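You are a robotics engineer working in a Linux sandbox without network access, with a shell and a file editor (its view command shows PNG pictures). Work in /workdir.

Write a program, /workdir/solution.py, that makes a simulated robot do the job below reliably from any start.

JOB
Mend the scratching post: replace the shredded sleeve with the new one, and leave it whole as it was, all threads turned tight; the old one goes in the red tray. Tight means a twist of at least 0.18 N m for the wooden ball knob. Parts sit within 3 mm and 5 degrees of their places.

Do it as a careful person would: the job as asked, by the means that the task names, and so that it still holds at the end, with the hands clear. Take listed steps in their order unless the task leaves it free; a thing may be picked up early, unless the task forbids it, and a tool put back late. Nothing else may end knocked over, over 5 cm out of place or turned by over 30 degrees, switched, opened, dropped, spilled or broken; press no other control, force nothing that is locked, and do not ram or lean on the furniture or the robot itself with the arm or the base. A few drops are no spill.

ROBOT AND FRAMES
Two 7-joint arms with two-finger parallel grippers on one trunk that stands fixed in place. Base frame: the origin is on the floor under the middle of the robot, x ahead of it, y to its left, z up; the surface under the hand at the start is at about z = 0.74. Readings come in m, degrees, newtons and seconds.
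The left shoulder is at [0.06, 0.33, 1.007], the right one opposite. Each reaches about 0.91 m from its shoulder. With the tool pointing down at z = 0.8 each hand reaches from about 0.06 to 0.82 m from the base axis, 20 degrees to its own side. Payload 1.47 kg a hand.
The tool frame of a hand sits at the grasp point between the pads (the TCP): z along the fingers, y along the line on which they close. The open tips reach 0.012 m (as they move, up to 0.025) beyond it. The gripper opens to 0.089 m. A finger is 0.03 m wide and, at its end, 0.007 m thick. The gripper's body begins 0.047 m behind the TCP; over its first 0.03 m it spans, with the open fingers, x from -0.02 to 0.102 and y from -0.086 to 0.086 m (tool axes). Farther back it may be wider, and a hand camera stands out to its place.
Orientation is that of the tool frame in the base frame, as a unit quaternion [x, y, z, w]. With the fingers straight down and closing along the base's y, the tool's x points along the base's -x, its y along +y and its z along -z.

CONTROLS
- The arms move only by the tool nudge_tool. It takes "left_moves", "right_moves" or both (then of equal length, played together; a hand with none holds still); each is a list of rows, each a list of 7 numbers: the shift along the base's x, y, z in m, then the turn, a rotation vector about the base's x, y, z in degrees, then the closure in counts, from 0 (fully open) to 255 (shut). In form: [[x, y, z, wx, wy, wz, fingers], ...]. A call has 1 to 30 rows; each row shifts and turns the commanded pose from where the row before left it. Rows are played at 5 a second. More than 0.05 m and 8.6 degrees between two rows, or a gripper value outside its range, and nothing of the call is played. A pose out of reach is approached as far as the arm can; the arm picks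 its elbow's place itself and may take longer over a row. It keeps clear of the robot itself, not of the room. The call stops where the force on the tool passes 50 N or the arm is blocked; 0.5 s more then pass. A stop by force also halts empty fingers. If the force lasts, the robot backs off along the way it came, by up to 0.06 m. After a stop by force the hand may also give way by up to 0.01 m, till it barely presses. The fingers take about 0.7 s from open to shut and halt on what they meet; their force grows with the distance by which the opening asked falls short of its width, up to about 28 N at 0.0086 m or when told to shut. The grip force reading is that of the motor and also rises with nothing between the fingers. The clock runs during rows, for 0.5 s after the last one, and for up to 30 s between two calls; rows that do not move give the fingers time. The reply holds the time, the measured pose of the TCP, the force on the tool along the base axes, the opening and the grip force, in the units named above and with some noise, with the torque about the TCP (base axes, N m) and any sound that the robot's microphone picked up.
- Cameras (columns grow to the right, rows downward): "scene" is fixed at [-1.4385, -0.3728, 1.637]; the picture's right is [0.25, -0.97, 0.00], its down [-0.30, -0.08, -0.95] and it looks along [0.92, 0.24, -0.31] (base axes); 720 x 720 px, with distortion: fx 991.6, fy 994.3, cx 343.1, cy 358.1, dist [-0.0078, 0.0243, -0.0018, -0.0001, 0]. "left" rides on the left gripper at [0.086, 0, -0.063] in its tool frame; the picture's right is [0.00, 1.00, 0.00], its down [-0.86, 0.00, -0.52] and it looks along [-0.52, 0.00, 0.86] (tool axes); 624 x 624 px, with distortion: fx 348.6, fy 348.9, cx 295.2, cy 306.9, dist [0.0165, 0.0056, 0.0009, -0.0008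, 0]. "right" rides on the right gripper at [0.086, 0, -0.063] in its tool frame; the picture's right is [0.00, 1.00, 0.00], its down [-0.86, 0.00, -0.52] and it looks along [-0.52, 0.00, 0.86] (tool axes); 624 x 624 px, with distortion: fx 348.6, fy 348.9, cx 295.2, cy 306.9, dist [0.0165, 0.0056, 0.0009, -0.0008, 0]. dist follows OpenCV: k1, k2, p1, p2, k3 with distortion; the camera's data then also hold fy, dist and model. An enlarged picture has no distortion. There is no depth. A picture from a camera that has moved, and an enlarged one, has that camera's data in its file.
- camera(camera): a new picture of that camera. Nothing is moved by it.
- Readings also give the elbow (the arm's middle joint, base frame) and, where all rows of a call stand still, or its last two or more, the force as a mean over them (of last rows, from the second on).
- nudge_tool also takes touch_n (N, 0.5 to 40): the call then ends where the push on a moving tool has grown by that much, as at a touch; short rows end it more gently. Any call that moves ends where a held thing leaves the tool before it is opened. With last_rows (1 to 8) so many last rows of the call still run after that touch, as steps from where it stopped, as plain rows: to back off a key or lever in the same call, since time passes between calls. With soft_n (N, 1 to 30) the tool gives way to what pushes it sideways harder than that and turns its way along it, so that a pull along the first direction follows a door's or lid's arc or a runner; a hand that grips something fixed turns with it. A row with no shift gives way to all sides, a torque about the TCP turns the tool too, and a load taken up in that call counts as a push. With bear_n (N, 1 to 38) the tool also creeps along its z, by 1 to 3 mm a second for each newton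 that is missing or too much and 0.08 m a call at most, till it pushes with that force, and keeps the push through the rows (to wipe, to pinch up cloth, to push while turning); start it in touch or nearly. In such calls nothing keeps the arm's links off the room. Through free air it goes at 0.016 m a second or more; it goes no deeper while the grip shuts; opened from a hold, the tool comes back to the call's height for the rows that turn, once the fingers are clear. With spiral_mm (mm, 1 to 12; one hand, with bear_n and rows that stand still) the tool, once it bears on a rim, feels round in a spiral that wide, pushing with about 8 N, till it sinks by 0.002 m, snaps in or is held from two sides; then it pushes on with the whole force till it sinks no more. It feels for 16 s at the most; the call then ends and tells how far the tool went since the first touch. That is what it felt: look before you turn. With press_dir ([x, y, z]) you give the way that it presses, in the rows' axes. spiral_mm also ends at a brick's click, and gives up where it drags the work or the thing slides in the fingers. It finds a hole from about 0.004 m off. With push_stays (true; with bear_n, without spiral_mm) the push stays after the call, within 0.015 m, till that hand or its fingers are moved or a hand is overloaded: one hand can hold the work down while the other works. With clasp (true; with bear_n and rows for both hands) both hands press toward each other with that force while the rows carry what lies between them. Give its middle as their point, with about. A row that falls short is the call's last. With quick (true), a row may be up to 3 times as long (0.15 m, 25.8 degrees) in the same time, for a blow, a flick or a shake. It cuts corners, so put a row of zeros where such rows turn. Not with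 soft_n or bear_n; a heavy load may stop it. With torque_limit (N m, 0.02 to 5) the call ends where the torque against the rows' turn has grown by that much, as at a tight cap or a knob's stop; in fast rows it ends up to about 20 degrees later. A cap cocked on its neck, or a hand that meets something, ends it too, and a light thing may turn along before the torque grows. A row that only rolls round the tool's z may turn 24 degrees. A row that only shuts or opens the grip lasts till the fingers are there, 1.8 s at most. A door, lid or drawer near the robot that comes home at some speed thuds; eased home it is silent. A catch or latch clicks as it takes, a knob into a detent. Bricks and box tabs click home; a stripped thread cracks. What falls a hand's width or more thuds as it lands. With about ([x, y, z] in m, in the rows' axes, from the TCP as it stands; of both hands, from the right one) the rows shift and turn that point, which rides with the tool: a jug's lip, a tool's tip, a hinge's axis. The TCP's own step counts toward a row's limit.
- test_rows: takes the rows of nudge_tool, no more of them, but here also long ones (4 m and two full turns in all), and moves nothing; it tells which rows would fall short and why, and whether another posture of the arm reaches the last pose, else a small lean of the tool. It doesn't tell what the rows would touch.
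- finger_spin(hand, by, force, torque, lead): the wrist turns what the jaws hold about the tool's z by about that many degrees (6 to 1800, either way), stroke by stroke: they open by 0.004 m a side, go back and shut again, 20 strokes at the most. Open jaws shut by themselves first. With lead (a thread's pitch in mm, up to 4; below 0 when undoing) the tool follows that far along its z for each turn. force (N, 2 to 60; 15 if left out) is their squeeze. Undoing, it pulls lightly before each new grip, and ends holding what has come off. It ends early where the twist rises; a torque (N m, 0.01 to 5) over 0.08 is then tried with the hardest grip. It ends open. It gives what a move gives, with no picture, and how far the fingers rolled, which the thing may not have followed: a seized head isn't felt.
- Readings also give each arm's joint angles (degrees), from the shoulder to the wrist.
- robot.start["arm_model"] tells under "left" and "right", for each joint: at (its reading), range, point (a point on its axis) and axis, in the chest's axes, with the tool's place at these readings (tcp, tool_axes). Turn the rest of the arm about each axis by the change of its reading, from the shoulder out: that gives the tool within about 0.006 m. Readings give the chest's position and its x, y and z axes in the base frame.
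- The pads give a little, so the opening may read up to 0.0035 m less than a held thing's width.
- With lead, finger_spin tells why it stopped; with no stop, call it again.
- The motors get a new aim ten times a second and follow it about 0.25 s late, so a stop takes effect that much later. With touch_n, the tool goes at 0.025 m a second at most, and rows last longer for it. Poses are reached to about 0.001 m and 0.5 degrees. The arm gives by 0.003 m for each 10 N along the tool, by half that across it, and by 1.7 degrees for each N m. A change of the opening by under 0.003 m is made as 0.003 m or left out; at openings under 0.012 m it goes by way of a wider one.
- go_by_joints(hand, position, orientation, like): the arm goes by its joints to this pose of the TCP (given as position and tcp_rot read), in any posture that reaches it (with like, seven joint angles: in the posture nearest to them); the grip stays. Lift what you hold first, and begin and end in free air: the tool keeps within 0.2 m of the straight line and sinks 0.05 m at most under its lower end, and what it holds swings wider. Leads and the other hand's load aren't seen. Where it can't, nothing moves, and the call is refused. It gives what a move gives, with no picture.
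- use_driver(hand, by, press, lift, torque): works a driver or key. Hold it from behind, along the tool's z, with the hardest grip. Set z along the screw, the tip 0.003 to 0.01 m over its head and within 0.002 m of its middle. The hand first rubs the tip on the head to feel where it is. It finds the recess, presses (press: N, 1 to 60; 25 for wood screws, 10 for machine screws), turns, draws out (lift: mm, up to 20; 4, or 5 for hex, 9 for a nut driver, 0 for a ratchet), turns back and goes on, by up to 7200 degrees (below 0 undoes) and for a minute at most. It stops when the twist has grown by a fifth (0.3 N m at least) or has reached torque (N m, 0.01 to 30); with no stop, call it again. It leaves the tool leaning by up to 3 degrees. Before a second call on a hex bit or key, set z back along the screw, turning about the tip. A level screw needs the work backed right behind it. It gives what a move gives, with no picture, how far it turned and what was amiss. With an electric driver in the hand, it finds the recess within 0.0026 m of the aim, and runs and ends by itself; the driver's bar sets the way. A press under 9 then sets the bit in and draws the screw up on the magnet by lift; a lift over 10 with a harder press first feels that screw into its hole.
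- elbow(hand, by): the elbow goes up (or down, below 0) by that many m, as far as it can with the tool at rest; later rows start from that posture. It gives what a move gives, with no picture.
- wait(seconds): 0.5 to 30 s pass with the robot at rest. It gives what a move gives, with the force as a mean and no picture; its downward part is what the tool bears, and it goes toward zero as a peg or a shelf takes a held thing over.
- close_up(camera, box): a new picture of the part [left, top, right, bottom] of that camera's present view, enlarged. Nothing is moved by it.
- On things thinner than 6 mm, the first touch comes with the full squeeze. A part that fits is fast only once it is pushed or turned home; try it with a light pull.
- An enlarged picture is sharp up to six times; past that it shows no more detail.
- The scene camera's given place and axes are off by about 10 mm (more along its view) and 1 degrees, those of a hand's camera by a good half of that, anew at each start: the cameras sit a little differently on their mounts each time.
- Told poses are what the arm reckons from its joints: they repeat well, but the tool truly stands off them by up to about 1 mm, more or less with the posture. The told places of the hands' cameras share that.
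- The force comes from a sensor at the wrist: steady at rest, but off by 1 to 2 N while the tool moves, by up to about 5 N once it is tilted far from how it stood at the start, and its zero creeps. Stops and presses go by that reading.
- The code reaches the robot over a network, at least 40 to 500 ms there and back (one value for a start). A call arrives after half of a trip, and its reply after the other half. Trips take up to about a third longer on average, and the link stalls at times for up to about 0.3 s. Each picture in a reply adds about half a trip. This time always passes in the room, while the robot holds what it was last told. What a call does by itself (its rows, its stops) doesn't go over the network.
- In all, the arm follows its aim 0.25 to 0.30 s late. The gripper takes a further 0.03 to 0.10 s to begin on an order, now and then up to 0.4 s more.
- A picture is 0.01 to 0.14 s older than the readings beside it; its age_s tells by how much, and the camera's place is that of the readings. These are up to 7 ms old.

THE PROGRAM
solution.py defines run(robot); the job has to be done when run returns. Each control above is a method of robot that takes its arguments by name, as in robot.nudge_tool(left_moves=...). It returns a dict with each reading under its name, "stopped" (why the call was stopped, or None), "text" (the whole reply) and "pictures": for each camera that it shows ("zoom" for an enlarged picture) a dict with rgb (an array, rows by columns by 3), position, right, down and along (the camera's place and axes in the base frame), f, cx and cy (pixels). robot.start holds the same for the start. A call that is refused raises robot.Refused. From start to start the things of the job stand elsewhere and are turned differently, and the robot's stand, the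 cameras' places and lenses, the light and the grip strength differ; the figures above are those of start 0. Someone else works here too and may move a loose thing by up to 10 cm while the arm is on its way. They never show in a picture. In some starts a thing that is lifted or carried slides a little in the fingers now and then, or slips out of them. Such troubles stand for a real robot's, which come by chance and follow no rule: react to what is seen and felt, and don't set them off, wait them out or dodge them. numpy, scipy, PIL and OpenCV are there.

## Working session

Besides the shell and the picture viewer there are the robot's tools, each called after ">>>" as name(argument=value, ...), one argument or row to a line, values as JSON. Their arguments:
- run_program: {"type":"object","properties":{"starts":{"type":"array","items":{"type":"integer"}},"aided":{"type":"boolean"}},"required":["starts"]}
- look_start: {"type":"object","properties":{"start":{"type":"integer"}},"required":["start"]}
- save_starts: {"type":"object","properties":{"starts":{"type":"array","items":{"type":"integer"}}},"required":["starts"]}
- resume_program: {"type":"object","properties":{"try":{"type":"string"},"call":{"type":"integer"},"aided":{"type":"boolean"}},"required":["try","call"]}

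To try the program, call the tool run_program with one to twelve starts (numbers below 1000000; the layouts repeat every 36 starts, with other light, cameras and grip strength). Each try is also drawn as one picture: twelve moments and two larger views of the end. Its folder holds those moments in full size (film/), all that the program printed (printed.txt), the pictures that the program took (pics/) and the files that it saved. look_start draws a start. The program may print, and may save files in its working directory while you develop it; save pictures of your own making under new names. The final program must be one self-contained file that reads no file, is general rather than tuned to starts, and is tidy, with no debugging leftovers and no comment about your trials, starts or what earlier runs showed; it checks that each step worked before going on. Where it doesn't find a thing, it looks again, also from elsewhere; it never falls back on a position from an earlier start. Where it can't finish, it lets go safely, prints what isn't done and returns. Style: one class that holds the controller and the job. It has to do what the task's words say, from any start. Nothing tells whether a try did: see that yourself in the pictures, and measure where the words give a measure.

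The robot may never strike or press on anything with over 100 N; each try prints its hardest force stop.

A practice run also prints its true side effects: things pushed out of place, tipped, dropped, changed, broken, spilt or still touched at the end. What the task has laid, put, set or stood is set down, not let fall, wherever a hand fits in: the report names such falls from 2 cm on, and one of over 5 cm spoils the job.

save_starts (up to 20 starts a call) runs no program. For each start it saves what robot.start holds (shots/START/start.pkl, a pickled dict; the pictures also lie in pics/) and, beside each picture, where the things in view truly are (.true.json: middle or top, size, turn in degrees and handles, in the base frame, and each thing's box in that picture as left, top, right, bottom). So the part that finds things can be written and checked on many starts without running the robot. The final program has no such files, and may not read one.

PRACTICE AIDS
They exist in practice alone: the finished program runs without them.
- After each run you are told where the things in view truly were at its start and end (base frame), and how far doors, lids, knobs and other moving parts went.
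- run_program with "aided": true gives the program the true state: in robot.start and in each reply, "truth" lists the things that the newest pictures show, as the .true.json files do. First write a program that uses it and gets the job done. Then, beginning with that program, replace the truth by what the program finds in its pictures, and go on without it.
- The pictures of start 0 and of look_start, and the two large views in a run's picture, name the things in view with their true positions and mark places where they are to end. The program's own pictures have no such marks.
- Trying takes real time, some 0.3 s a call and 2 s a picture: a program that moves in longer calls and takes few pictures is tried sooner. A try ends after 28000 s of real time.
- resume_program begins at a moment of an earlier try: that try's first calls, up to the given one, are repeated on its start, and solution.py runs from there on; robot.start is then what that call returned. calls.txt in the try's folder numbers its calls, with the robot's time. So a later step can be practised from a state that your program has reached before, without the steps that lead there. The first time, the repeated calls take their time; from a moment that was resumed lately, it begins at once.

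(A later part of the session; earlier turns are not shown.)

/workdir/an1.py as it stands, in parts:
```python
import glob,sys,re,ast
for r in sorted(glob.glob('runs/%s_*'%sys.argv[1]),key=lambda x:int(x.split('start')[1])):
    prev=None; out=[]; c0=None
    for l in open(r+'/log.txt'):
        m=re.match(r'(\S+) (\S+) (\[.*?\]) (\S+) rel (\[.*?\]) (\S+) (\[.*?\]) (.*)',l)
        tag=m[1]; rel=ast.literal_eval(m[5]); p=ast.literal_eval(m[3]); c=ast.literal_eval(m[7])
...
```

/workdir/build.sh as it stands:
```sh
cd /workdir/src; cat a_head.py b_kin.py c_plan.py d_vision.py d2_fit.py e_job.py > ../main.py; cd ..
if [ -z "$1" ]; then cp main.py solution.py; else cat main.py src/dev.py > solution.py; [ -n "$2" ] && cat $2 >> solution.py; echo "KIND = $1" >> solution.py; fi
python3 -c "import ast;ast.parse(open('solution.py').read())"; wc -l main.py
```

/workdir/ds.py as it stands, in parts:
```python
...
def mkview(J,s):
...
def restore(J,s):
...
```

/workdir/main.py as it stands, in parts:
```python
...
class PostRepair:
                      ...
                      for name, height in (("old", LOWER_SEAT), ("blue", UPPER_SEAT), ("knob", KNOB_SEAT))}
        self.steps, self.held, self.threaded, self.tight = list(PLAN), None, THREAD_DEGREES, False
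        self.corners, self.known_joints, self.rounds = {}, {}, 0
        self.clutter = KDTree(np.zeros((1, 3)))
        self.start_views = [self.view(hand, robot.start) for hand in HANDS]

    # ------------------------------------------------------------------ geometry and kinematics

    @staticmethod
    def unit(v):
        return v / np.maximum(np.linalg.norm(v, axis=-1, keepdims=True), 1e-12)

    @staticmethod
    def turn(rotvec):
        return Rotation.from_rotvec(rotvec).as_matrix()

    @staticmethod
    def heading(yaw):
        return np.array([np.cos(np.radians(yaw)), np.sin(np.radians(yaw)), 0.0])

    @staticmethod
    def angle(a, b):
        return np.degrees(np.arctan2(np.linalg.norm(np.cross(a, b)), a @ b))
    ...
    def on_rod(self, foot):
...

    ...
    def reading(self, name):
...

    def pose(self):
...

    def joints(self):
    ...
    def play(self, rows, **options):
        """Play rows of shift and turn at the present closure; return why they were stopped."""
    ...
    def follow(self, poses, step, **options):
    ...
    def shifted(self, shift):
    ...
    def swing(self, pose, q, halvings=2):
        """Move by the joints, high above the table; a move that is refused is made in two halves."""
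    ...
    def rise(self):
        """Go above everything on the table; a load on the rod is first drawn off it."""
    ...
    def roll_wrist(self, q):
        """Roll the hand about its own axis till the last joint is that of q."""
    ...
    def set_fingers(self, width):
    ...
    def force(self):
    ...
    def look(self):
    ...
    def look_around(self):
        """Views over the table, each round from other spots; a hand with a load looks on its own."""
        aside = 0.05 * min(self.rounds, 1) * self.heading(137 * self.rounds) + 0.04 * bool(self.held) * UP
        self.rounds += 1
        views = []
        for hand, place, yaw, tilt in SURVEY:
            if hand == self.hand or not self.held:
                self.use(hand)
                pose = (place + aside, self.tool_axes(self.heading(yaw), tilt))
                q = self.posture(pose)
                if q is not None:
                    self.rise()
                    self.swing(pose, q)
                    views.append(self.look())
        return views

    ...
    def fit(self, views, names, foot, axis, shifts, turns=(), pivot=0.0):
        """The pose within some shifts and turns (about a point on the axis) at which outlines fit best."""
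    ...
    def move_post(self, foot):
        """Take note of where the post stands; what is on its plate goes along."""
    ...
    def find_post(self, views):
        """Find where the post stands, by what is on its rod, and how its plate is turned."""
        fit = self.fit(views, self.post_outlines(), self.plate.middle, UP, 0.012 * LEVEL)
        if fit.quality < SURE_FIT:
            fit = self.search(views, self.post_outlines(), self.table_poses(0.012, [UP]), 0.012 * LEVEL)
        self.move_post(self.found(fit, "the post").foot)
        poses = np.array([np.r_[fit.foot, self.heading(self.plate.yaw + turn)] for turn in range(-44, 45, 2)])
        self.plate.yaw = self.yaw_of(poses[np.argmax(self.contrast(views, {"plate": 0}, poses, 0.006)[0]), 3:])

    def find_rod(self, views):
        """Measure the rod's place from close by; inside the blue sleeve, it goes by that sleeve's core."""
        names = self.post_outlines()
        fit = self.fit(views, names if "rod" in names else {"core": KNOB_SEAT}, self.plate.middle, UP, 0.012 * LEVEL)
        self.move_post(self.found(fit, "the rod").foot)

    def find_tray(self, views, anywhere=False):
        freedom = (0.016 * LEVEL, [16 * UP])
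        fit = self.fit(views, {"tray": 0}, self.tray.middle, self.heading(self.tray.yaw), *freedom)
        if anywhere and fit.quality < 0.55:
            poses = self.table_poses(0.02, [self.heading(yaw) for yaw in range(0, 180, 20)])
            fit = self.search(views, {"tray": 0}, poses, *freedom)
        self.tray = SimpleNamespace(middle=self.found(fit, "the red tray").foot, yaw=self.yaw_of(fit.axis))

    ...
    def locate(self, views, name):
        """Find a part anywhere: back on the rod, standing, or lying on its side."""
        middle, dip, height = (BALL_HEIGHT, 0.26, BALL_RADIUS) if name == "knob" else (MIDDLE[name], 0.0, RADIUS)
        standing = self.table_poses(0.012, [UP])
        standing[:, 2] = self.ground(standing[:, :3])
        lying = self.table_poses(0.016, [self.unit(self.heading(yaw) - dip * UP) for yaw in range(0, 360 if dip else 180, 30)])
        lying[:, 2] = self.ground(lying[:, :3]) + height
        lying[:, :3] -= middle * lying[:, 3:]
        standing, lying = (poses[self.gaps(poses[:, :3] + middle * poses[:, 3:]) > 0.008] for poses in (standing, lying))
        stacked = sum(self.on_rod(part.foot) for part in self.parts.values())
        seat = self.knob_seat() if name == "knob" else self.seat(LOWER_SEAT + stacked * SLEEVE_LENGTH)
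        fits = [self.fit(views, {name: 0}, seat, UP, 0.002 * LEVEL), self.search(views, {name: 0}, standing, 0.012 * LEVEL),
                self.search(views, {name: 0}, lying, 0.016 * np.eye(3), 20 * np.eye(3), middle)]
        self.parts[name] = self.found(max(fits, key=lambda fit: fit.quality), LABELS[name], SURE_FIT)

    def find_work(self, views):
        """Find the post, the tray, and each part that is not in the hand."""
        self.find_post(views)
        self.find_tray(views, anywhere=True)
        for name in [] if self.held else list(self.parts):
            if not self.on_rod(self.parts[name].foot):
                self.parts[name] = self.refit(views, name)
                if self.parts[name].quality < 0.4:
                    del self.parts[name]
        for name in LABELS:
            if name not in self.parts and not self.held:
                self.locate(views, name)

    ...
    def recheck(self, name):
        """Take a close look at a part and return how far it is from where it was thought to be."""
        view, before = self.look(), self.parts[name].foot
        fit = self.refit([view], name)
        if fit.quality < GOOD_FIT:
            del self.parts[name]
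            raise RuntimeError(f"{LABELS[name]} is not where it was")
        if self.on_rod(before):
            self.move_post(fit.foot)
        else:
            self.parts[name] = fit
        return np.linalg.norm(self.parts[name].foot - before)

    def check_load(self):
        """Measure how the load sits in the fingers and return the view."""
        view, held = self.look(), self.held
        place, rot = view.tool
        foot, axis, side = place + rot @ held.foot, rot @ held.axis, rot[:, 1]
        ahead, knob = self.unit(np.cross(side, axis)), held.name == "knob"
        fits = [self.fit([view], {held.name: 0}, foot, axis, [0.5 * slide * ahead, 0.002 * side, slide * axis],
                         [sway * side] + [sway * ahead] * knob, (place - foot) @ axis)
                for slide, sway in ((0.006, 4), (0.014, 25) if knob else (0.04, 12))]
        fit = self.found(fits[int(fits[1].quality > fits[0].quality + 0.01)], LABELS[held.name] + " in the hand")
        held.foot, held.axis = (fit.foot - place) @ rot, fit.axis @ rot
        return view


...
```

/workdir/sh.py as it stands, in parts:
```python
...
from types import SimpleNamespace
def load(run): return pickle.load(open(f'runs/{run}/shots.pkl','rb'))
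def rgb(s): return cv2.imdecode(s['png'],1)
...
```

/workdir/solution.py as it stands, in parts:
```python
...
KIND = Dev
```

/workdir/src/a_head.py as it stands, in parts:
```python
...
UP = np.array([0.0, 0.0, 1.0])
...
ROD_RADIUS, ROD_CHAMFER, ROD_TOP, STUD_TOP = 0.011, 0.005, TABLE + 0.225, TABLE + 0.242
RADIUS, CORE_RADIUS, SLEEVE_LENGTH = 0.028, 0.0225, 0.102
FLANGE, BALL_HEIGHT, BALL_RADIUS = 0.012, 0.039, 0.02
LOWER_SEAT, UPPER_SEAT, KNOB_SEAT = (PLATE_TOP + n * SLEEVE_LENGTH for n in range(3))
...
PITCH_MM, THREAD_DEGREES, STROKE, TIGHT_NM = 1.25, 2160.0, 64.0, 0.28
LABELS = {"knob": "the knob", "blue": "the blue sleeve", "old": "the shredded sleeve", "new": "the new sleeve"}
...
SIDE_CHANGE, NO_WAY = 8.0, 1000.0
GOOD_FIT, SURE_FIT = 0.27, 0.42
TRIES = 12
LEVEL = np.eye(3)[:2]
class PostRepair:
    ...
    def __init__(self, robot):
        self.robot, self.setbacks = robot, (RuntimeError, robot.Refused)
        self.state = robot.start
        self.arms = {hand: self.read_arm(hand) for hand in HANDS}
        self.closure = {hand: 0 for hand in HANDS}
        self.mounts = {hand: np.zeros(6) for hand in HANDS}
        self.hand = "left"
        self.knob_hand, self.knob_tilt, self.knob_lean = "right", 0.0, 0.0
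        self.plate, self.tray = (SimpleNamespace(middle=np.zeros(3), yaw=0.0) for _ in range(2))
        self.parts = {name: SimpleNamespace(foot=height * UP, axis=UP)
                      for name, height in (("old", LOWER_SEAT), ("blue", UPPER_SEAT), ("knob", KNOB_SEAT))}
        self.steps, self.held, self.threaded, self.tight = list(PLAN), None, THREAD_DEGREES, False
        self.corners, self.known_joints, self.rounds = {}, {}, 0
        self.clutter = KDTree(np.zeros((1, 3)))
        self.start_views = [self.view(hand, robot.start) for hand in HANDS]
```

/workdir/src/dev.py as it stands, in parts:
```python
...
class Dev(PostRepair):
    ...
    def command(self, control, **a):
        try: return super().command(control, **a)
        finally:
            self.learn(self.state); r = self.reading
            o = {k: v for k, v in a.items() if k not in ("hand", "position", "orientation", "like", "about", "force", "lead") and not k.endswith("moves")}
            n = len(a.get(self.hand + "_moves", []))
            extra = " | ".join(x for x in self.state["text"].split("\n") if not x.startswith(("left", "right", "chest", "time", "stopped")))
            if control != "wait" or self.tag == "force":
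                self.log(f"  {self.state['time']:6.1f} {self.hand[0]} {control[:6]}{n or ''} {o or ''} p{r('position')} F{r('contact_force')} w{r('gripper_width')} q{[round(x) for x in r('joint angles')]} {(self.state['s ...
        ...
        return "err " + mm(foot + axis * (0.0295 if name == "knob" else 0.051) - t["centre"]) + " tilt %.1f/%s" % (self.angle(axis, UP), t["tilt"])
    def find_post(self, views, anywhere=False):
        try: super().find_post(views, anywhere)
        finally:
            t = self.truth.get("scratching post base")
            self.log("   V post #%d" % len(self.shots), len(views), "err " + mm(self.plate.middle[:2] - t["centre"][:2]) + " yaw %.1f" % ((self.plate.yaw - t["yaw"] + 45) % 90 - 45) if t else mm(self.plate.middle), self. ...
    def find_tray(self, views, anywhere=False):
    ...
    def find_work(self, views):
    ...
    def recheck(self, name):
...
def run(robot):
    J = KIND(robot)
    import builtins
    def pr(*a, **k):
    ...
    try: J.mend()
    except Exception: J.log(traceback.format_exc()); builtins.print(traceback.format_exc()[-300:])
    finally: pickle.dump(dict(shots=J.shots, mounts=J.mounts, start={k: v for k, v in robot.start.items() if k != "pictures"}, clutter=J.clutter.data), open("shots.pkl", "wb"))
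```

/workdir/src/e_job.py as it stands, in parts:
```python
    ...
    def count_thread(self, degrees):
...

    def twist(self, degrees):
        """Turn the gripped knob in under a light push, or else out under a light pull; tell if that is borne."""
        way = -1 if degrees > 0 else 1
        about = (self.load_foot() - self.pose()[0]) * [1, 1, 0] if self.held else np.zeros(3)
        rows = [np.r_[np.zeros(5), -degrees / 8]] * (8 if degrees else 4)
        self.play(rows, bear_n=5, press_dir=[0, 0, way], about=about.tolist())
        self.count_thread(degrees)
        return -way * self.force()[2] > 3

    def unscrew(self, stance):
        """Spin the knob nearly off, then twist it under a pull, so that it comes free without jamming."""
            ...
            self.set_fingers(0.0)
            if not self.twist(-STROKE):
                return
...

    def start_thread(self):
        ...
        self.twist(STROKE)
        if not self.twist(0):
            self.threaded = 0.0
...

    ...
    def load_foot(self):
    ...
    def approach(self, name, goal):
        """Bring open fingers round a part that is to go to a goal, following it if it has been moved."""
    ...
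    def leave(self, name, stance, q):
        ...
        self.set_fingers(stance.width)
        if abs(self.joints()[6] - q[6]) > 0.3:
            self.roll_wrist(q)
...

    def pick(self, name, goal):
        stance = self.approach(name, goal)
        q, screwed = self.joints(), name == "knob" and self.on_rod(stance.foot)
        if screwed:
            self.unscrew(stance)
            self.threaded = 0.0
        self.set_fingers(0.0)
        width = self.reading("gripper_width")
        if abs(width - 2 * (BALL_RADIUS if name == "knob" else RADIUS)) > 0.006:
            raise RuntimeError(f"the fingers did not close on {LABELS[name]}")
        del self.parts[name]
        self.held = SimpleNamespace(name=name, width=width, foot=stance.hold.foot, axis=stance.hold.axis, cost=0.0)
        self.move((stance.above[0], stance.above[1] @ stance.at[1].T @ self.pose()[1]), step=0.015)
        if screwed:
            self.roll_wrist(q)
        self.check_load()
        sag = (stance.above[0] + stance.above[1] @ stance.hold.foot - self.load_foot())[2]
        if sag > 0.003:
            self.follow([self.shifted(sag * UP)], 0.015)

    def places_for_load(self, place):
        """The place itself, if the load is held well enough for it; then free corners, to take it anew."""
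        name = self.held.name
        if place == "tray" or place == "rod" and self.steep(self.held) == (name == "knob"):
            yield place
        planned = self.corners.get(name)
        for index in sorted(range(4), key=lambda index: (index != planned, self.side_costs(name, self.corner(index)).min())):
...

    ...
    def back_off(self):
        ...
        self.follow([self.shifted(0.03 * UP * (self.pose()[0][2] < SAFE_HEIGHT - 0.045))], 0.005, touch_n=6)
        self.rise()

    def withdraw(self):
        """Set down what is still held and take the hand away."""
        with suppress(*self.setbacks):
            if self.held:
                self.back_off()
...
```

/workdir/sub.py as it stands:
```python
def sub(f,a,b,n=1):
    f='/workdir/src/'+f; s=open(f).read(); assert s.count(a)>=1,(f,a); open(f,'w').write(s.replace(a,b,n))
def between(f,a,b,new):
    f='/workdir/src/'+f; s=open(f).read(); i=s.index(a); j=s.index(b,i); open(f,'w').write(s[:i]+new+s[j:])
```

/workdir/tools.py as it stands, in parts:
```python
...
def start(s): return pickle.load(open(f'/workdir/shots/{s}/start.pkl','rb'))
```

```bash
cd /workdir; grep -n -B4 -A6 "spiral" runs/020_start43/log.txt | cut -c1-330; grep -A3 "'touch_n': 3" runs/017_start*/log.txt | grep -B1 "finger" | grep nudge | cut -c1-200
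```

```text
114-   407.8 r nudge_3  p[0.6146, -0.1578, 1.0744] F[-2.7, 2.2, -0.5] w0.0557 q[0, 4, 4, 107, 53, 58, 89]  
115-   408.8 r wait {'seconds': 0.5} p[0.6145, -0.1578, 1.0743] F[-2.7, 2.1, -0.6] w0.0557 q[0, 4, 4, 107, 53, 58, 89]  
116-   411.4 r nudge_30 {'touch_n': 4} p[0.6146, -0.1566, 1.0342] F[-2.1, 3.2, -0.2] w0.0557 q[1, 6, 4, 111, 56, 54, 84] stopped in row 10 (right hand): the force on the tool changed by as much as was asked; the commanded pose now  
117-   V load #31 new shift [-0.0 0.1 0.2] err [-0.2 -0.0 -0.0] tilt 0.1/0 new:0.83 new:0.82
118:   422.3 r nudge_10 {'bear_n': 8, 'spiral_mm': 5, 'press_dir': [0, 0, -1]} p[0.6168, -0.1543, 0.9546] F[-3.1, 2.4, 0.1] w0.0557 q[0, 12, 5, 116, 65, 48, 71]  the right tool went since the first touch: [0.0012, 0.0023, -0.078]
119-   427.7 r nudge_24 {'touch_n': 4} p[0.6171, -0.1542, 0.8419] F[-2.9, 2.1, -0.3] w0.0557 q[0, 25, 7, 116, 76, 42, 54]  
120-   429.5 r nudge_9 {'touch_n': 4} p[0.617, -0.1541, 0.8368] F[-3.0, 2.6, 1.2] w0.0557 q[0, 25, 7, 116, 77, 42, 54] stopped in row 6 (right hand): the force on the tool changed by as much as was asked; the commanded pose now l 
121-   430.9 r nudge_2  p[0.617, -0.1541, 0.8368] F[-2.8, 2.6, 0.8] w0.0888 q[0, 25, 7, 116, 77, 42, 54]  
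122-   432.9 r nudge_7  p[0.616, -0.1539, 0.8366] F[-2.8, 1.9, 0.5] w0.0888 q[1, 25, 6, 116, 77, 42, 88]  
123-   434.7 r nudge_6  p[0.5968, -0.2064, 0.8841] F[-3.2, 2.4, 0.6] w0.0888 q[-3, 16, 3, 121, 68, 48, 60]  
124-   V post #32 1 err [0.7 2.3] yaw 1.0 new:0.75 new+rod:0.68
--
190-   V load #49 knob shift [0.2 0.0 -0.4] err [-0.1 -0.1 -1.4] tilt 0.2/2 knob:0.56 knob:0.56
191-   V post #49 2 err [1.5 1.5] yaw 1.0 new+blue:0.42
192-   539.1 r nudge_3  p[0.621, -0.1459, 1.0331] F[-0.2, 0.3, 0.3] w0.0389 q[23, 22, -6, 77, 2, 80, -4]  
193-   541.6 r nudge_13 {'touch_n': 3} p[0.6203, -0.1459, 1.0211] F[-0.5, -0.4, 0.2] w0.0389 q[23, 22, -6, 79, 2, 78, -3] stopped in row 9 (right hand): the force on the tool changed by as much as was asked; the commanded pose now l 
194:   550.1 r nudge_10 {'bear_n': 8, 'spiral_mm': 5, 'press_dir': [0, 0, -1]} p[0.6172, -0.1477, 1.0161] F[5.0, 2.3, -0.5] w0.0389 q[22, 20, -5, 83, 2, 75, -4] stopped in row 10 (right hand): it sank and bears again, or is held from two sides; the commanded pose is now  the right tool went since the first touch: [-0.0027, 0.000
195-   552.3 r nudge_8 {'bear_n': 5, 'press_dir': [0, 0, -1]} p[0.6198, -0.1488, 1.0148] F[4.2, 0.2, 3.9] w0.0389 q[29, 22, -13, 81, 3, 76, 60]  
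196-   553.4 r wait {'seconds': 0.5} p[0.6197, -0.1488, 1.0148] F[4.3, 0.2, 4.0] w0.0389 q[29, 22, -13, 81, 3, 76, 60]  
197-   554.8 r nudge_4 {'bear_n': 5, 'press_dir': [0, 0, 1]} p[0.6186, -0.1484, 1.0153] F[3.0, 0.4, -6.8] w0.0389 q[29, 22, -13, 81, 3, 77, 60]  
198-   555.9 r wait {'seconds': 0.5} p[0.6186, -0.1484, 1.0153] F[2.7, 0.0, -6.7] w0.0389 q[29, 22, -13, 81, 3, 77, 59]  
199-   558.1 r nudge_2  p[0.6198, -0.1488, 1.0149] F[0.2, -0.1, 0.5] w0.0704 q[29, 22, -13, 81, 3, 77, 59]  
200-   560.7 r nudge_10  p[0.6179, -0.1483, 1.0203] F[0.3, 0.0, 0.6] w0.0704 q[22, 22, -4, 80, 0, 77, -1]  
runs/017_start23/log.txt-   561.3 r nudge_10 {'bear_n': 8, 'spiral_mm': 5, 'press_dir': [0, 0, -1]} p[0.6544, -0.0214, 1.0157] F[1.1, -2.9, -0.5] w0.0386 q[24, 48, 10, 38, -8, 93, 0] stopped in row 10
runs/017_start31/log.txt:   479.6 r nudge_13 {'touch_n': 3} p[0.6638, -0.0597, 1.0158] F[0.6, -0.6, -0.2] w0.0388 q[26, 45, -3, 44, 2, 91, 4] stopped in row 11 (right hand): the force on the tool chan
runs/017_start37/log.txt-   558.9 l nudge_10 {'bear_n': 8, 'spiral_mm': 5, 'press_dir': [0, 0, -1]} p[0.5883, 0.067, 1.0155] F[-0.1, -0.4, 0.3] w0.0389 q[24, 23, 3, 79, -2, 78, -2] stopped in row 9 (l
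runs/017_start39/log.txt:   567.8 r nudge_12 {'touch_n': 3} p[0.6268, -0.0738, 1.0154] F[-0.5, 0.4, 0.3] w0.0388 q[15, 32, 15, 66, -8, 83, -2] stopped in row 11 (right hand): the force on the tool cha
runs/017_start40/log.txt:   498.4 r nudge_13 {'touch_n': 3} p[0.5912, -0.0826, 1.016] F[-2.0, -1.9, -0.1] w0.0384 q[14, 23, 15, 80, -6, 78, -1] stopped in row 12 (right hand): the force on the tool ch
runs/017_start54/log.txt:   501.6 l nudge_13 {'touch_n': 3} p[0.5819, 0.1314, 1.0167] F[-0.2, 0.3, -0.1] w0.0388 q[22, 16, -2, 89, 1, 75, 0] stopped in row 11 (left hand): the force on the tool change
runs/017_start58/log.txt:   500.0 l nudge_12 {'touch_n': 3} p[0.5284, 0.0488, 1.0166] F[1.0, -0.4, 0.1] w0.0384 q[31, 14, 0, 92, 0, 74, 1] stopped in row 11 (left hand): the force on the tool changed 
runs/017_start61/log.txt:   485.7 r nudge_12 {'touch_n': 3} p[0.5947, -0.1196, 1.0159] F[0.4, 0.0, 0.4] w0.0389 q[24, 20, -3, 84, 1, 77, 1] stopped in row 10 (right hand): the force on the tool change
runs/017_start64/log.txt:   459.9 r nudge_13 {'touch_n': 3} p[0.5901, -0.1549, 1.0155] F[-0.2, -0.2, 0.2] w0.0393 q[8, 16, 12, 88, -4, 76, 0] stopped in row 12 (right hand): the force on the tool chan
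```

```bash
cd /workdir; python3 - <<'EOF'
from sub import *
sub('a_head.py','0.028, 0.0225, 0.102','0.028, 0.022, 0.102')
sub('a_head.py','self.hand = "left"','self.hand = "right"')
sub('a_head.py','GOOD_FIT, SURE_FIT = 0.27, 0.42','LEAST_FIT = {"close": 0.27, "far": 0.42, "post": 0.35, "rod": 0.42, "core": 0.2, "tray": 0.55}')
between('d2_fit.py','    @staticmethod\n    def found','    @staticmethod\n    def yaw_of','''    @staticmethod
    def found(fit, kind, label):
        if fit.quality < LEAST_FIT[kind]:
            raise RuntimeError(f"{label} is not seen")
        return fit

''')
sub('d2_fit.py','fit.quality < SURE_FIT','fit.quality < LEAST_FIT["far"]')
sub('d2_fit.py','self.found(fit, "the post")','self.found(fit, "post", "the post")')
sub('d2_fit.py','''        fit = self.fit(views, names if "rod" in names else {"core": KNOB_SEAT}, self.plate.middle, UP, 0.012 * LEVEL)
        self.move_post(self.found(fit, "the rod").foot)''','''        kind, names = ("rod", names) if "rod" in names else ("core", {"core": KNOB_SEAT})
        self.move_post(self.found(self.fit(views, names, self.plate.middle, UP, 0.012 * LEVEL), kind, "the rod").foot)''')
sub('d2_fit.py','anywhere and fit.quality < 0.55','anywhere and fit.quality < LEAST_FIT["tray"] + 0.1')
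sub('d2_fit.py','self.found(fit, "the red tray")','self.found(fit, "tray", "the red tray")')
sub('d2_fit.py','fit.quality), LABELS[name], SURE_FIT)','fit.quality), "far", LABELS[name])')
sub('d2_fit.py','.quality < 0.4:','.quality < LEAST_FIT["far"]:')
sub('d2_fit.py','fit.quality < GOOD_FIT','fit.quality < LEAST_FIT["close"]')
sub('d2_fit.py','0.01)], LABELS[held.name]','0.01)], "close", LABELS[held.name]')
between('e_job.py','    def twist(','    def unscrew(','''    def twist(self, degrees):
        """Turn the gripped knob in under a light push, or else out under a light pull; tell if it came away."""
        about = (self.load_foot() - self.pose()[0]) * [1, 1, 0] if self.held else np.zeros(3)
        height = self.pose()[0][2]
        self.play([np.r_[np.zeros(5), -degrees / 8]] * 8, about=about.tolist(),
                  bear_n=5, press_dir=[0, 0, -1 if degrees > 0 else 1])
        self.count_thread(degrees)
        return self.pose()[0][2] > height + 0.004

''')
sub('e_job.py','if not self.twist(-STROKE):','if self.twist(-STROKE):')
sub('e_job.py','if not self.twist(0):','if self.twist(0):')
sub('e_job.py','if abs(self.joints()[6] - q[6]) > 0.3:','if name == "knob" and self.on_rod(stance.foot):')
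between('e_job.py','    def pick(','    def places_for_load(','''    def pick(self, name, goal):
        """Grip a part and lift it clear; it is put back if more than its own weight hangs on it."""
        stance = self.approach(name, goal)
        q, free, screwed = self.joints(), self.force(), name == "knob" and self.on_rod(stance.foot)
        if screwed:
            self.unscrew(stance)
        self.set_fingers(0.0)
        width, gripped = self.reading("gripper_width"), self.pose()
        if abs(width - 2 * (BALL_RADIUS if name == "knob" else RADIUS)) > 0.006:
            raise RuntimeError(f"the fingers did not close on {LABELS[name]}")
        part = self.parts.pop(name)
        self.held = SimpleNamespace(name=name, width=width, foot=stance.hold.foot, axis=stance.hold.axis, cost=0.0)
        stopped = self.follow([(stance.above[0], stance.above[1] @ stance.at[1].T @ gripped[1])], 0.015, touch_n=5)
        if stopped or self.force()[2] < free[2] - 6:
            self.follow([gripped], 0.015, touch_n=15)
            self.held, self.parts[name] = None, part
            raise RuntimeError(f"{LABELS[name]} does not come free")
        if screwed:
            self.threaded = 0.0
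            self.roll_wrist(q)
        self.check_load()
        sag = (stance.above[0] + stance.above[1] @ stance.hold.foot - self.load_foot())[2]
        if sag > 0.003:
            self.follow([self.shifted(sag * UP)], 0.015)

''')
sub('d_vision.py','''                if q is not None:
                    self.rise()
                    self.swing(pose, q)
                    views.append(self.look())
''','''                self.rise()
                with suppress(self.robot.Refused):
                    if q is not None:
                        self.swing(pose, q)
                        views.append(self.look())
''')
s=open('src/dev.py').read()
s=s.replace('''    finally: pickle.dump(dict(shots=J.shots, mounts=J.mounts, start={k: v for k, v in robot.start.items() if k != "pictures"}, clutter=J.clutter.data), open("shots.pkl", "wb"))''','''    finally:
        pickle.dump(dict(shots=J.shots[:40], mounts=J.mounts, start={k: v for k, v in robot.start.items() if k != "pictures"}, clutter=J.clutter.data), open("shots.pkl", "wb"))
        for k in (1, 2):
            if J.shots[40 * k:]: pickle.dump(J.shots[40 * k:40 * k + 40], open(f"more{k}.pkl", "wb"))''')
open('src/dev.py','w').write(s)
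s=open('sh.py').read()
s=s.replace('''def load(run): return pickle.load(open(f'runs/{run}/shots.pkl','rb'))''','''import glob
def load(run):
    D=pickle.load(open(f'runs/{run}/shots.pkl','rb'))
    for f in sorted(glob.glob(f'runs/{run}/more*.pkl')): D['shots']+=pickle.load(open(f,'rb'))
    return D''')
open('sh.py','w').write(s)
EOF
echo "TRIES = 6" > few.py; bash build.sh Dev few.py; grep -n "GOOD_FIT\|SURE_FIT" main.py; df -h /workdir | tail -1
```

```text
1156 main.py
/dev/vda        252G  2.3G   79G   3% /
```

>>> run_program(
  starts=[12,50,23,0,31,37],
  aided=true,
)

```text
start 12: the program ran to its end; ended at 56 s after 26 calls; force stops 0; side effects: none; picture: runs/021_start12/film.png
truly, at the start (base frame, m): scratching post base middle [0.535, 0.262, 0.861], turned 4.0 degrees; new sleeve middle [0.418, 0.068, 0.791], turned 36.0 degrees; blue sleeve middle [0.535, 0.262, 0.917], turned 4.0 degrees; wooden ball knob middle [0.535, 0.262, 0.997], turned 4.0 degrees; shredded sleeve middle [0.535, 0.262, 0.815], turned 4.0 degrees; post scrap top [0.307, 0.294, 0.744], turned 29.0 degrees
truly, at the end (base frame, m): scratching post base middle [0.535, 0.262, 0.861], turned 4.0 degrees; new sleeve middle [0.418, 0.068, 0.791], turned 36.0 degrees; blue sleeve middle [0.535, 0.262, 0.917], turned 4.0 degrees; wooden ball knob middle [0.535, 0.262, 0.997], turned 4.0 degrees; shredded sleeve middle [0.535, 0.262, 0.815], turned 4.0 degrees; post scrap top [0.307, 0.294, 0.744], turned 29.0 degrees; leaflet middle [0.426, 0.582, 0.873], turned 17.0 degrees
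ution.py", line 844, in find_work
    self.find_post(views)
    ~~~~~~~~~~~~~~^^^^^^^
  File "solution.py", line 1197, in find_post
    try: super().find_post(views, anywhere)
         ~~~~~~~~~~~~~~~~~^^^^^^^^^^^^^^^^^
TypeError: PostRepair.find_post() takes 2 positional arguments but 3 were given

start 50: the program ran to its end; ended at 53 s after 26 calls; force stops 0; side effects: none; picture: runs/021_start50/film.png
truly, at the start (base frame, m): scratching post base middle [0.54, 0.013, 0.861], turned 2.0 degrees; new sleeve middle [0.324, -0.057, 0.791], turned -180.0 degrees; blue sleeve middle [0.54, 0.013, 0.917], turned 2.0 degrees; wooden ball knob middle [0.54, 0.013, 0.997], turned 2.0 degrees; shredded sleeve middle [0.54, 0.013, 0.815], turned 2.0 degrees; post scrap top [0.325, 0.113, 0.744], turned -10.0 degrees; red tray middle [0.325, 0.113, 0.752], turned -10.0 degrees
truly, at the end (base frame, m): scratching post base middle [0.54, 0.013, 0.861], turned 2.0 degrees; new sleeve middle [0.324, -0.057, 0.791], turned -180.0 degrees; blue sleeve middle [0.54, 0.013, 0.917], turned 2.0 degrees; wooden ball knob middle [0.54, 0.013, 0.997], turned 2.0 degrees; shredded sleeve middle [0.54, 0.013, 0.815], turned 2.0 degrees; post scrap top [0.325, 0.113, 0.744], turned -10.0 degrees
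ution.py", line 844, in find_work
    self.find_post(views)
    ~~~~~~~~~~~~~~^^^^^^^
  File "solution.py", line 1197, in find_post
    try: super().find_post(views, anywhere)
         ~~~~~~~~~~~~~~~~~^^^^^^^^^^^^^^^^^
TypeError: PostRepair.find_post() takes 2 positional arguments but 3 were given

start 23: the program ran to its end; ended at 58 s after 26 calls; force stops 0; side effects: none; picture: runs/021_start23/film.png
truly, at the start (base frame, m): scratching post base middle [0.655, -0.021, 0.861], turned 12.0 degrees; new sleeve middle [0.385, -0.113, 0.791], turned -100.0 degrees; blue sleeve middle [0.655, -0.021, 0.917], turned 12.0 degrees; wooden ball knob middle [0.655, -0.021, 0.997], turned 12.0 degrees; shredded sleeve middle [0.655, -0.021, 0.815], turned 12.0 degrees; post scrap top [0.406, 0.055, 0.744], turned -1.0 degrees; leaflet middle [0.554, 0.305, 0.873], turned 3.0 degrees; red tray middle [0.406, 0.055, 0.752], turned -1.0 degrees
truly, at the end (base frame, m): scratching post base middle [0.655, -0.021, 0.861], turned 12.0 degrees; new sleeve middle [0.385, -0.113, 0.791], turned -100.0 degrees; blue sleeve middle [0.655, -0.021, 0.917], turned 12.0 degrees; wooden ball knob middle [0.655, -0.021, 0.997], turned 12.0 degrees; shredded sleeve middle [0.655, -0.021, 0.815], turned 12.0 degrees; post scrap top [0.406, 0.055, 0.744], turned -1.0 degrees
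ution.py", line 844, in find_work
    self.find_post(views)
    ~~~~~~~~~~~~~~^^^^^^^
  File "solution.py", line 1197, in find_post
    try: super().find_post(views, anywhere)
         ~~~~~~~~~~~~~~~~~^^^^^^^^^^^^^^^^^
TypeError: PostRepair.find_post() takes 2 positional arguments but 3 were given

start 0: the program ran to its end; ended at 59 s after 26 calls; force stops 0; side effects: none; picture: runs/021_start0/film.png
truly, at the start (base frame, m): scratching post base middle [0.573, 0.133, 0.861], turned -6.0 degrees; new sleeve middle [0.402, -0.024, 0.791], turned -179.0 degrees; blue sleeve middle [0.573, 0.133, 0.917], turned -6.0 degrees; wooden ball knob middle [0.573, 0.133, 0.997], turned -6.0 degrees; shredded sleeve middle [0.573, 0.133, 0.815], turned -6.0 degrees; post scrap top [0.349, 0.131, 0.744], turned 4.0 degrees; red tray middle [0.349, 0.131, 0.752], turned 4.0 degrees
truly, at the end (base frame, m): scratching post base middle [0.573, 0.133, 0.861], turned -6.0 degrees; new sleeve middle [0.402, -0.024, 0.791], turned -179.0 degrees; blue sleeve middle [0.573, 0.133, 0.917], turned -6.0 degrees; wooden ball knob middle [0.573, 0.133, 0.997], turned -6.0 degrees; shredded sleeve middle [0.573, 0.133, 0.815], turned -6.0 degrees; post scrap top [0.349, 0.131, 0.744], turned 4.0 degrees
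ution.py", line 844, in find_work
    self.find_post(views)
    ~~~~~~~~~~~~~~^^^^^^^
  File "solution.py", line 1197, in find_post
    try: super().find_post(views, anywhere)
         ~~~~~~~~~~~~~~~~~^^^^^^^^^^^^^^^^^
TypeError: PostRepair.find_post() takes 2 positional arguments but 3 were given

start 31: the program ran to its end; ended at 52 s after 26 calls; force stops 0; side effects: none; picture: runs/021_start31/film.png
truly, at the start (base frame, m): scratching post base middle [0.664, -0.06, 0.861], turned 8.0 degrees; new sleeve middle [0.366, -0.131, 0.791], turned -98.0 degrees; blue sleeve middle [0.664, -0.06, 0.917], turned 8.0 degrees; wooden ball knob middle [0.664, -0.06, 0.997], turned 8.0 degrees; shredded sleeve middle [0.664, -0.06, 0.815], turned 8.0 degrees; post scrap top [0.428, 0.018, 0.744], turned -16.0 degrees
truly, at the end (base frame, m): scratching post base middle [0.664, -0.06, 0.861], turned 8.0 degrees; new sleeve middle [0.366, -0.131, 0.791], turned -98.0 degrees; blue sleeve middle [0.664, -0.06, 0.917], turned 8.0 degrees; wooden ball knob middle [0.664, -0.06, 0.997], turned 8.0 degrees; shredded sleeve middle [0.664, -0.06, 0.815], turned 8.0 degrees; post scrap top [0.428, 0.018, 0.744], turned -16.0 degrees; red tray middle [0.428, 0.018, 0.752], turned -16.0 degrees
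ution.py", line 844, in find_work
    self.find_post(views)
    ~~~~~~~~~~~~~~^^^^^^^
  File "solution.py", line 1197, in find_post
    try: super().find_post(views, anywhere)
         ~~~~~~~~~~~~~~~~~^^^^^^^^^^^^^^^^^
TypeError: PostRepair.find_post() takes 2 positional arguments but 3 were given

start 37: the program ran to its end; ended at 56 s after 26 calls; force stops 0; side effects: none; picture: runs/021_start37/film.png
truly, at the start (base frame, m): scratching post base middle [0.588, 0.066, 0.861], turned 7.0 degrees; new sleeve middle [0.455, -0.133, 0.791], turned -16.0 degrees; blue sleeve middle [0.588, 0.066, 0.917], turned 7.0 degrees; wooden ball knob middle [0.588, 0.066, 0.997], turned 7.0 degrees; shredded sleeve middle [0.588, 0.066, 0.815], turned 7.0 degrees; post scrap top [0.357, 0.149, 0.744], turned -13.0 degrees; red tray middle [0.357, 0.149, 0.752], turned -13.0 degrees
truly, at the end (base frame, m): scratching post base middle [0.588, 0.066, 0.861], turned 7.0 degrees; new sleeve middle [0.455, -0.133, 0.791], turned -16.0 degrees; blue sleeve middle [0.588, 0.066, 0.917], turned 7.0 degrees; wooden ball knob middle [0.588, 0.066, 0.997], turned 7.0 degrees; shredded sleeve middle [0.588, 0.066, 0.815], turned 7.0 degrees; post scrap top [0.357, 0.149, 0.744], turned -13.0 degrees
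ution.py", line 844, in find_work
    self.find_post(views)
    ~~~~~~~~~~~~~~^^^^^^^
  File "solution.py", line 1197, in find_post
    try: super().find_post(views, anywhere)
         ~~~~~~~~~~~~~~~~~^^^^^^^^^^^^^^^^^
TypeError: PostRepair.find_post() takes 2 positional arguments but 3 were given
```

```bash
cd /workdir; rm -rf runs/021_*/shots.pkl; python3 - <<'EOF'
from sub import *
sub('dev.py','''    def find_post(self, views, anywhere=False):
        try: super().find_post(views, anywhere)
        finally:
            t =''','''    def find_post(self, views): self.postlog(super().find_post, views)
    def find_rod(self, views): self.postlog(super().find_rod, views)
    def postlog(self, f, views):
        try: f(views)
        finally:
            t =''')
EOF
bash build.sh Dev few.py
cat > smoke.py <<'EOF'
import sys,os; from sh import *
src=open('solution.py').read(); exec(src)
from types import SimpleNamespace as NS
import ds
D=load('020_start43'); os.chdir('/tmp')
class T(KIND):
    def view(self,*a): return None
    def look(self): return self.v
J=T(NS(start=D['start'],Refused=KeyError)); J.mounts=D['mounts']; S=D['shots']
for i,f in ((11,lambda:J.recheck('knob')),(24,lambda:J.find_tray([J.check_load()])),(29,lambda:J.find_rod([J.check_load()])),(42,lambda:J.find_rod([J.check_load()])),(47,lambda:J.find_work([ds.mkview(J,s) for s in S[42:47]]))):
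    ds.restore(J,S[i-1]); J.truth=S[i-1]['truth']; J.v=ds.mkview(J,S[i-1]); f()
print(open('log.txt').read())
EOF
OMP_NUM_THREADS=1 python3 smoke.py | cut -c1-200
```

```text
1156 main.py
   V recheck #0 knob moved 0.8 err [-0.2 -0.1 0.5] tilt 0.0/0 knob:0.55
   V load #0 old shift [-1.2 -0.0 2.1] err [-10.9 -257.0 316.2] tilt 50.0/0 old:0.71 old:0.69
   V tray #0 1 err [-0.3 -2.2] yaw 1.5 tray:0.81
   V load #0 new shift [0.3 0.0 -0.3] err [-165.0 -106.1 105.6] tilt 48.0/0 new:0.90 new:0.89
   V post #0 1 err [-0.0 0.4] yaw 1.0 rod:0.80
   V load #0 knob shift [1.2 0.0 0.3] err [-154.7 -106.6 142.7] tilt 1.3/0 knob:0.63 knob:0.63
   V post #0 1 err [0.6 0.3] yaw 1.0 core:0.93
   V post #0 5 err [1.0 1.3] yaw 1.0 new+blue:0.58
   V tray #0 5 err [0.3 -0.6] yaw 0.6 tray:0.79
   V work [('old', 'err [-0.1 -1.4 0.0] tilt 0.0/0'), ('new', 'err [0.0 0.3 0.0] tilt 0.0/0'), ('blue', 'err [1.0 1.3 0.0] tilt 0.0/0')]  cpu 0
```

>>> run_program(
  starts=[12,50,23,0,31,37],
  aided=true,
)

```text
start 12: the program ran to its end; ended at 878 s after 262 calls; force stops 0; side effects: none; picture: runs/022_start12/film.png
truly, at the start (base frame, m): scratching post base middle [0.535, 0.262, 0.861], turned 4.0 degrees; new sleeve middle [0.418, 0.068, 0.791], turned 36.0 degrees; blue sleeve middle [0.535, 0.262, 0.917], turned 4.0 degrees; wooden ball knob middle [0.535, 0.262, 0.997], turned 4.0 degrees; shredded sleeve middle [0.535, 0.262, 0.815], turned 4.0 degrees; post scrap top [0.307, 0.294, 0.744], turned 29.0 degrees
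truly, at the end (base frame, m): scratching post base middle [0.531, 0.264, 0.861], turned 5.0 degrees; new sleeve middle [0.532, 0.264, 0.815], turned 57.0 degrees; blue sleeve middle [0.532, 0.263, 0.917], turned 4.0 degrees; wooden ball knob middle [0.531, 0.264, 0.997], turned -24.0 degrees; shredded sleeve middle [0.307, 0.292, 0.795], turned 105.0 degrees; post scrap top [0.307, 0.294, 0.744], turned 29.0 degrees; leaflet middle [0.426, 0.582, 0.873], turned 17.0 degrees
Setback: the knob's thread does not catch.
The post is mended.

start 50: the program ran to its end; ended at 768 s after 233 calls; force stops 0; side effects: none; picture: runs/022_start50/film.png
truly, at the start (base frame, m): scratching post base middle [0.54, 0.013, 0.861], turned 2.0 degrees; new sleeve middle [0.324, -0.057, 0.791], turned -180.0 degrees; blue sleeve middle [0.54, 0.013, 0.917], turned 2.0 degrees; wooden ball knob middle [0.54, 0.013, 0.997], turned 2.0 degrees; shredded sleeve middle [0.54, 0.013, 0.815], turned 2.0 degrees; post scrap top [0.325, 0.113, 0.744], turned -10.0 degrees; red tray middle [0.325, 0.113, 0.752], turned -10.0 degrees
truly, at the end (base frame, m): scratching post base middle [0.538, 0.013, 0.861], turned 4.0 degrees; new sleeve middle [0.538, 0.014, 0.815], turned 163.0 degrees; blue sleeve middle [0.54, 0.013, 0.917], turned 4.0 degrees; wooden ball knob middle [0.538, 0.013, 0.997], turned -51.0 degrees; shredded sleeve middle [0.327, 0.112, 0.795], turned 33.0 degrees; post scrap top [0.325, 0.113, 0.744], turned -10.0 degrees
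The post is mended.

start 23: the program ran to its end; ended at 1617 s after 783 calls; force stops 0; side effects: none; picture: runs/022_start23/film.png
truly, at the start (base frame, m): scratching post base middle [0.655, -0.021, 0.861], turned 12.0 degrees; new sleeve middle [0.385, -0.113, 0.791], turned -100.0 degrees; blue sleeve middle [0.655, -0.021, 0.917], turned 12.0 degrees; wooden ball knob middle [0.655, -0.021, 0.997], turned 12.0 degrees; shredded sleeve middle [0.655, -0.021, 0.815], turned 12.0 degrees; post scrap top [0.406, 0.055, 0.744], turned -1.0 degrees; leaflet middle [0.554, 0.305, 0.873], turned 3.0 degrees; red tray middle [0.406, 0.055, 0.752], turned -1.0 degrees
truly, at the end (base frame, m): scratching post base middle [0.655, -0.02, 0.861], turned 13.0 degrees; new sleeve middle [0.656, -0.021, 0.815], turned -97.0 degrees; blue sleeve middle [0.655, -0.019, 0.917], turned 12.0 degrees; wooden ball knob middle [0.595, -0.12, 0.793], turned -15.0 degrees; shredded sleeve middle [0.404, 0.058, 0.795], turned 33.0 degrees; post scrap top [0.406, 0.055, 0.744], turned -1.0 degrees
Setback: the knob does not get to its place.
Setback: the knob does not get to its place.
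Setback: the knob does not get to its place.
Setback: the knob does not get to its place.
Setback: the knob does not get to its place.
Setback: the knob does not get to its place.
Not done: bringing the knob to the rod, tightening the knob.

start 0: the program ran to its end; ended at 901 s after 273 calls; force stops 0; side effects: none; picture: runs/022_start0/film.png
truly, at the start (base frame, m): scratching post base middle [0.573, 0.133, 0.861], turned -6.0 degrees; new sleeve middle [0.402, -0.024, 0.791], turned -179.0 degrees; blue sleeve middle [0.573, 0.133, 0.917], turned -6.0 degrees; wooden ball knob middle [0.573, 0.133, 0.997], turned -6.0 degrees; shredded sleeve middle [0.573, 0.133, 0.815], turned -6.0 degrees; post scrap top [0.349, 0.131, 0.744], turned 4.0 degrees; red tray middle [0.349, 0.131, 0.752], turned 4.0 degrees
truly, at the end (base frame, m): scratching post base middle [0.569, 0.139, 0.861], turned -9.0 degrees; new sleeve middle [0.57, 0.14, 0.815], turned 167.0 degrees; blue sleeve middle [0.57, 0.14, 0.917], turned -13.0 degrees; wooden ball knob middle [0.569, 0.139, 0.997], turned -60.0 degrees; shredded sleeve middle [0.349, 0.129, 0.795], turned 90.0 degrees; post scrap top [0.349, 0.131, 0.744], turned 4.0 degrees
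Setback: the red tray is not seen.
Setback: the post is not seen.
The post is mended.

start 31: the program ran to its end; ended at 761 s after 230 calls; force stops 0; side effects: none; picture: runs/022_start31/film.png
truly, at the start (base frame, m): scratching post base middle [0.664, -0.06, 0.861], turned 8.0 degrees; new sleeve middle [0.366, -0.131, 0.791], turned -98.0 degrees; blue sleeve middle [0.664, -0.06, 0.917], turned 8.0 degrees; wooden ball knob middle [0.664, -0.06, 0.997], turned 8.0 degrees; shredded sleeve middle [0.664, -0.06, 0.815], turned 8.0 degrees; post scrap top [0.428, 0.018, 0.744], turned -16.0 degrees
truly, at the end (base frame, m): scratching post base middle [0.665, -0.059, 0.861], turned 7.0 degrees; new sleeve middle [0.665, -0.058, 0.815], turned -115.0 degrees; blue sleeve middle [0.666, -0.06, 0.917], turned 11.0 degrees; wooden ball knob middle [0.665, -0.059, 0.997], turned -43.0 degrees; shredded sleeve middle [0.427, 0.011, 0.795], turned 28.0 degrees; post scrap top [0.428, 0.018, 0.744], turned -16.0 degrees
The post is mended.

start 37: the program ran to its end; ended at 824 s after 257 calls; force stops 0; side effects: none; picture: runs/022_start37/film.png
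truly, at the start (base frame, m): scratching post base middle [0.588, 0.066, 0.861], turned 7.0 degrees; new sleeve middle [0.455, -0.133, 0.791], turned -16.0 degrees; blue sleeve middle [0.588, 0.066, 0.917], turned 7.0 degrees; wooden ball knob middle [0.588, 0.066, 0.997], turned 7.0 degrees; shredded sleeve middle [0.588, 0.066, 0.815], turned 7.0 degrees; post scrap top [0.357, 0.149, 0.744], turned -13.0 degrees; red tray middle [0.357, 0.149, 0.752], turned -13.0 degrees
truly, at the end (base frame, m): scratching post base middle [0.586, 0.065, 0.861], turned 6.0 degrees; new sleeve middle [0.587, 0.065, 0.815], turned -8.0 degrees; blue sleeve middle [0.587, 0.065, 0.917], turned 36.0 degrees; wooden ball knob middle [0.586, 0.065, 0.997], turned -43.0 degrees; shredded sleeve middle [0.358, 0.148, 0.795], turned -2.0 degrees; post scrap top [0.358, 0.149, 0.744], turned -13.0 degrees
The post is mended.
```

```bash
cd /workdir; cat > drag.py <<'EOF'
import sys,glob; from sh import *
for r in sorted(glob.glob('runs/'+sys.argv[1]+'_start*')):
    D=load(r[5:]); last=None; out=[]
    for i,s in enumerate(D['shots']):
        t=s['truth'].get('scratching post base')
        if not t: continue
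        c=np.r_[np.array(t['centre'][:2])*1000,t['yaw']]
        if last is not None and np.abs(c-last).sum()>1.1: out.append(f"#{i+1} t{s['time']:.0f} {'>'.join([x for x in s['stack'] if x not in ('view','look','mend','bring')][-4:-1])} {(c-last).round().astype(int)}")
        last=c
    print(r[5:],' | '.join(out))
EOF
python3 drag.py 022; grep -n -B14 "PRINT Setback" runs/022_start12/log.txt | cut -c1-330 | head -40;  grep -n " V \(tray\|post\)" runs/022_start0/log.txt | cut -c1-200
```

```text
022_start0 #54 t717 put>leave>recheck [-4  6 -3]
022_start12 #13 t308 pick>pick>check_load [-2  1  0] | #48 t694 put>leave>recheck [-2  1  1]
022_start23 #13 t312 pick>pick>check_load [0 1 1]
022_start31 #44 t580 put>leave>recheck [ 1  0 -2] | #47 t753 tighten>leave>recheck [-1  1  1]
022_start37 #13 t307 pick>pick>check_load [0 1 1] | #48 t640 put>leave>recheck [-2 -2 -2]
022_start50 #13 t297 pick>pick>check_load [-1  1  1] | #43 t586 put>leave>recheck [ 0 -1  1]
177-   598.0 l wait {'seconds': 0.5} p[0.4582, 0.1731, 0.8353] F[-0.5, 0.1, -0.6] w0.0392 q[20, 4, 1, 136, 0, 40, 11]  
178-   V load #40 knob shift [-0.5 0.2 -1.7] err [0.6 0.2 -0.9] tilt 0.3/0 knob:0.62 knob:0.62
179-PUT knob rod
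180-   603.8 l nudge_11  p[0.4761, 0.2697, 1.0342] F[-0.5, 0.4, -0.7] w0.0392 q[14, -12, -5, 118, -1, 73, -1]  
181-   605.1 l nudge_2  p[0.4762, 0.272, 1.0352] F[-0.4, 0.1, -0.6] w0.0392 q[14, -11, -5, 118, -2, 74, -1]  
182-   V load #41 knob shift [-0.6 -0.0 0.1] err [-0.0 0.4 -0.9] tilt 0.3/0 knob:0.63 knob:0.63
183-   V post #41 1 err [1.9 -1.0] yaw 0.0 core:0.93
184-   609.5 l nudge_7  p[0.5358, 0.2615, 1.034] F[-0.4, -0.2, -0.9] w0.0392 q[14, 0, -5, 106, 0, 74, -2]  
185-   V load #42 knob shift [0.0 -0.0 -0.3] err [-0.4 0.8 -1.1] tilt 0.5/0 knob:0.57 knob:0.57
186-   V post #42 2 err [1.9 -1.0] yaw 0.0 core:0.90
187-   613.0 l nudge_3  p[0.5363, 0.2616, 1.0351] F[-0.2, -0.1, -0.6] w0.0392 q[14, 1, -5, 105, 0, 75, -2]  
188-   616.1 l nudge_13 {'touch_n': 3} p[0.5364, 0.2618, 1.0181] F[-0.3, 0.2, 0.4] w0.0392 q[14, 1, -5, 108, 0, 72, -2] stopped in row 11 (left hand): the force on the tool changed by as much as was asked; the commanded pose now l 
189-   618.7 l nudge_8 {'bear_n': 5, 'press_dir': [0, 0, -1]} p[0.5338, 0.262, 1.0168] F[-5.5, 2.8, 4.1] w0.0392 q[13, 0, -5, 109, 0, 71, -66]  
190-   621.2 l nudge_8 {'bear_n': 5, 'press_dir': [0, 0, 1]} p[0.5349, 0.2608, 1.0307] F[-0.5, -0.1, -0.6] w0.0392 q[13, 0, -4, 107, 0, 73, -66]  
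191:PRINT Setback: the knob's thread does not catch.
11:   V post #10 10 err [0.4 0.3] yaw 0.0 old+blue+knob:0.00 old+blue+knob:0.53 old+blue+knob:0.14 old+blue+knob:0.18 old+blue+knob:0.11
12:   V tray #10 10 err [-0.3 0.2] yaw 0.2 tray:0.00 tray:0.80 tray:0.80 tray:0.50 tray:0.23
95:   V tray #24 1 err [-0.3 0.2] yaw 0.2 tray:0.55
110:   V post #29 5 err [-0.9 0.1] yaw 0.0 rod:0.03 rod:0.17 rod:0.32 rod:0.17 rod:0.16
125:   V post #34 5 err [0.4 1.3] yaw 0.0 rod:0.79
126:   V tray #34 5 err [-0.3 0.3] yaw 0.1 tray:0.77
132:   V tray #35 1 err [-0.2 -3.9] yaw -1.2 tray:0.73
156:   V post #40 1 err [0.1 -0.1] yaw 0.0 rod:0.76
159:   V post #41 2 err [-0.0 -0.1] yaw 0.0 rod:0.75
186:   V post #46 1 err [0.6 -0.4] yaw 0.0 rod+new:0.72
189:   V post #47 2 err [0.5 -0.4] yaw 0.0 rod+new:0.72
215:   V post #52 1 err [1.6 0.0] yaw 0.0 core:0.92
218:   V post #53 2 err [1.6 0.1] yaw 0.0 core:0.91
```

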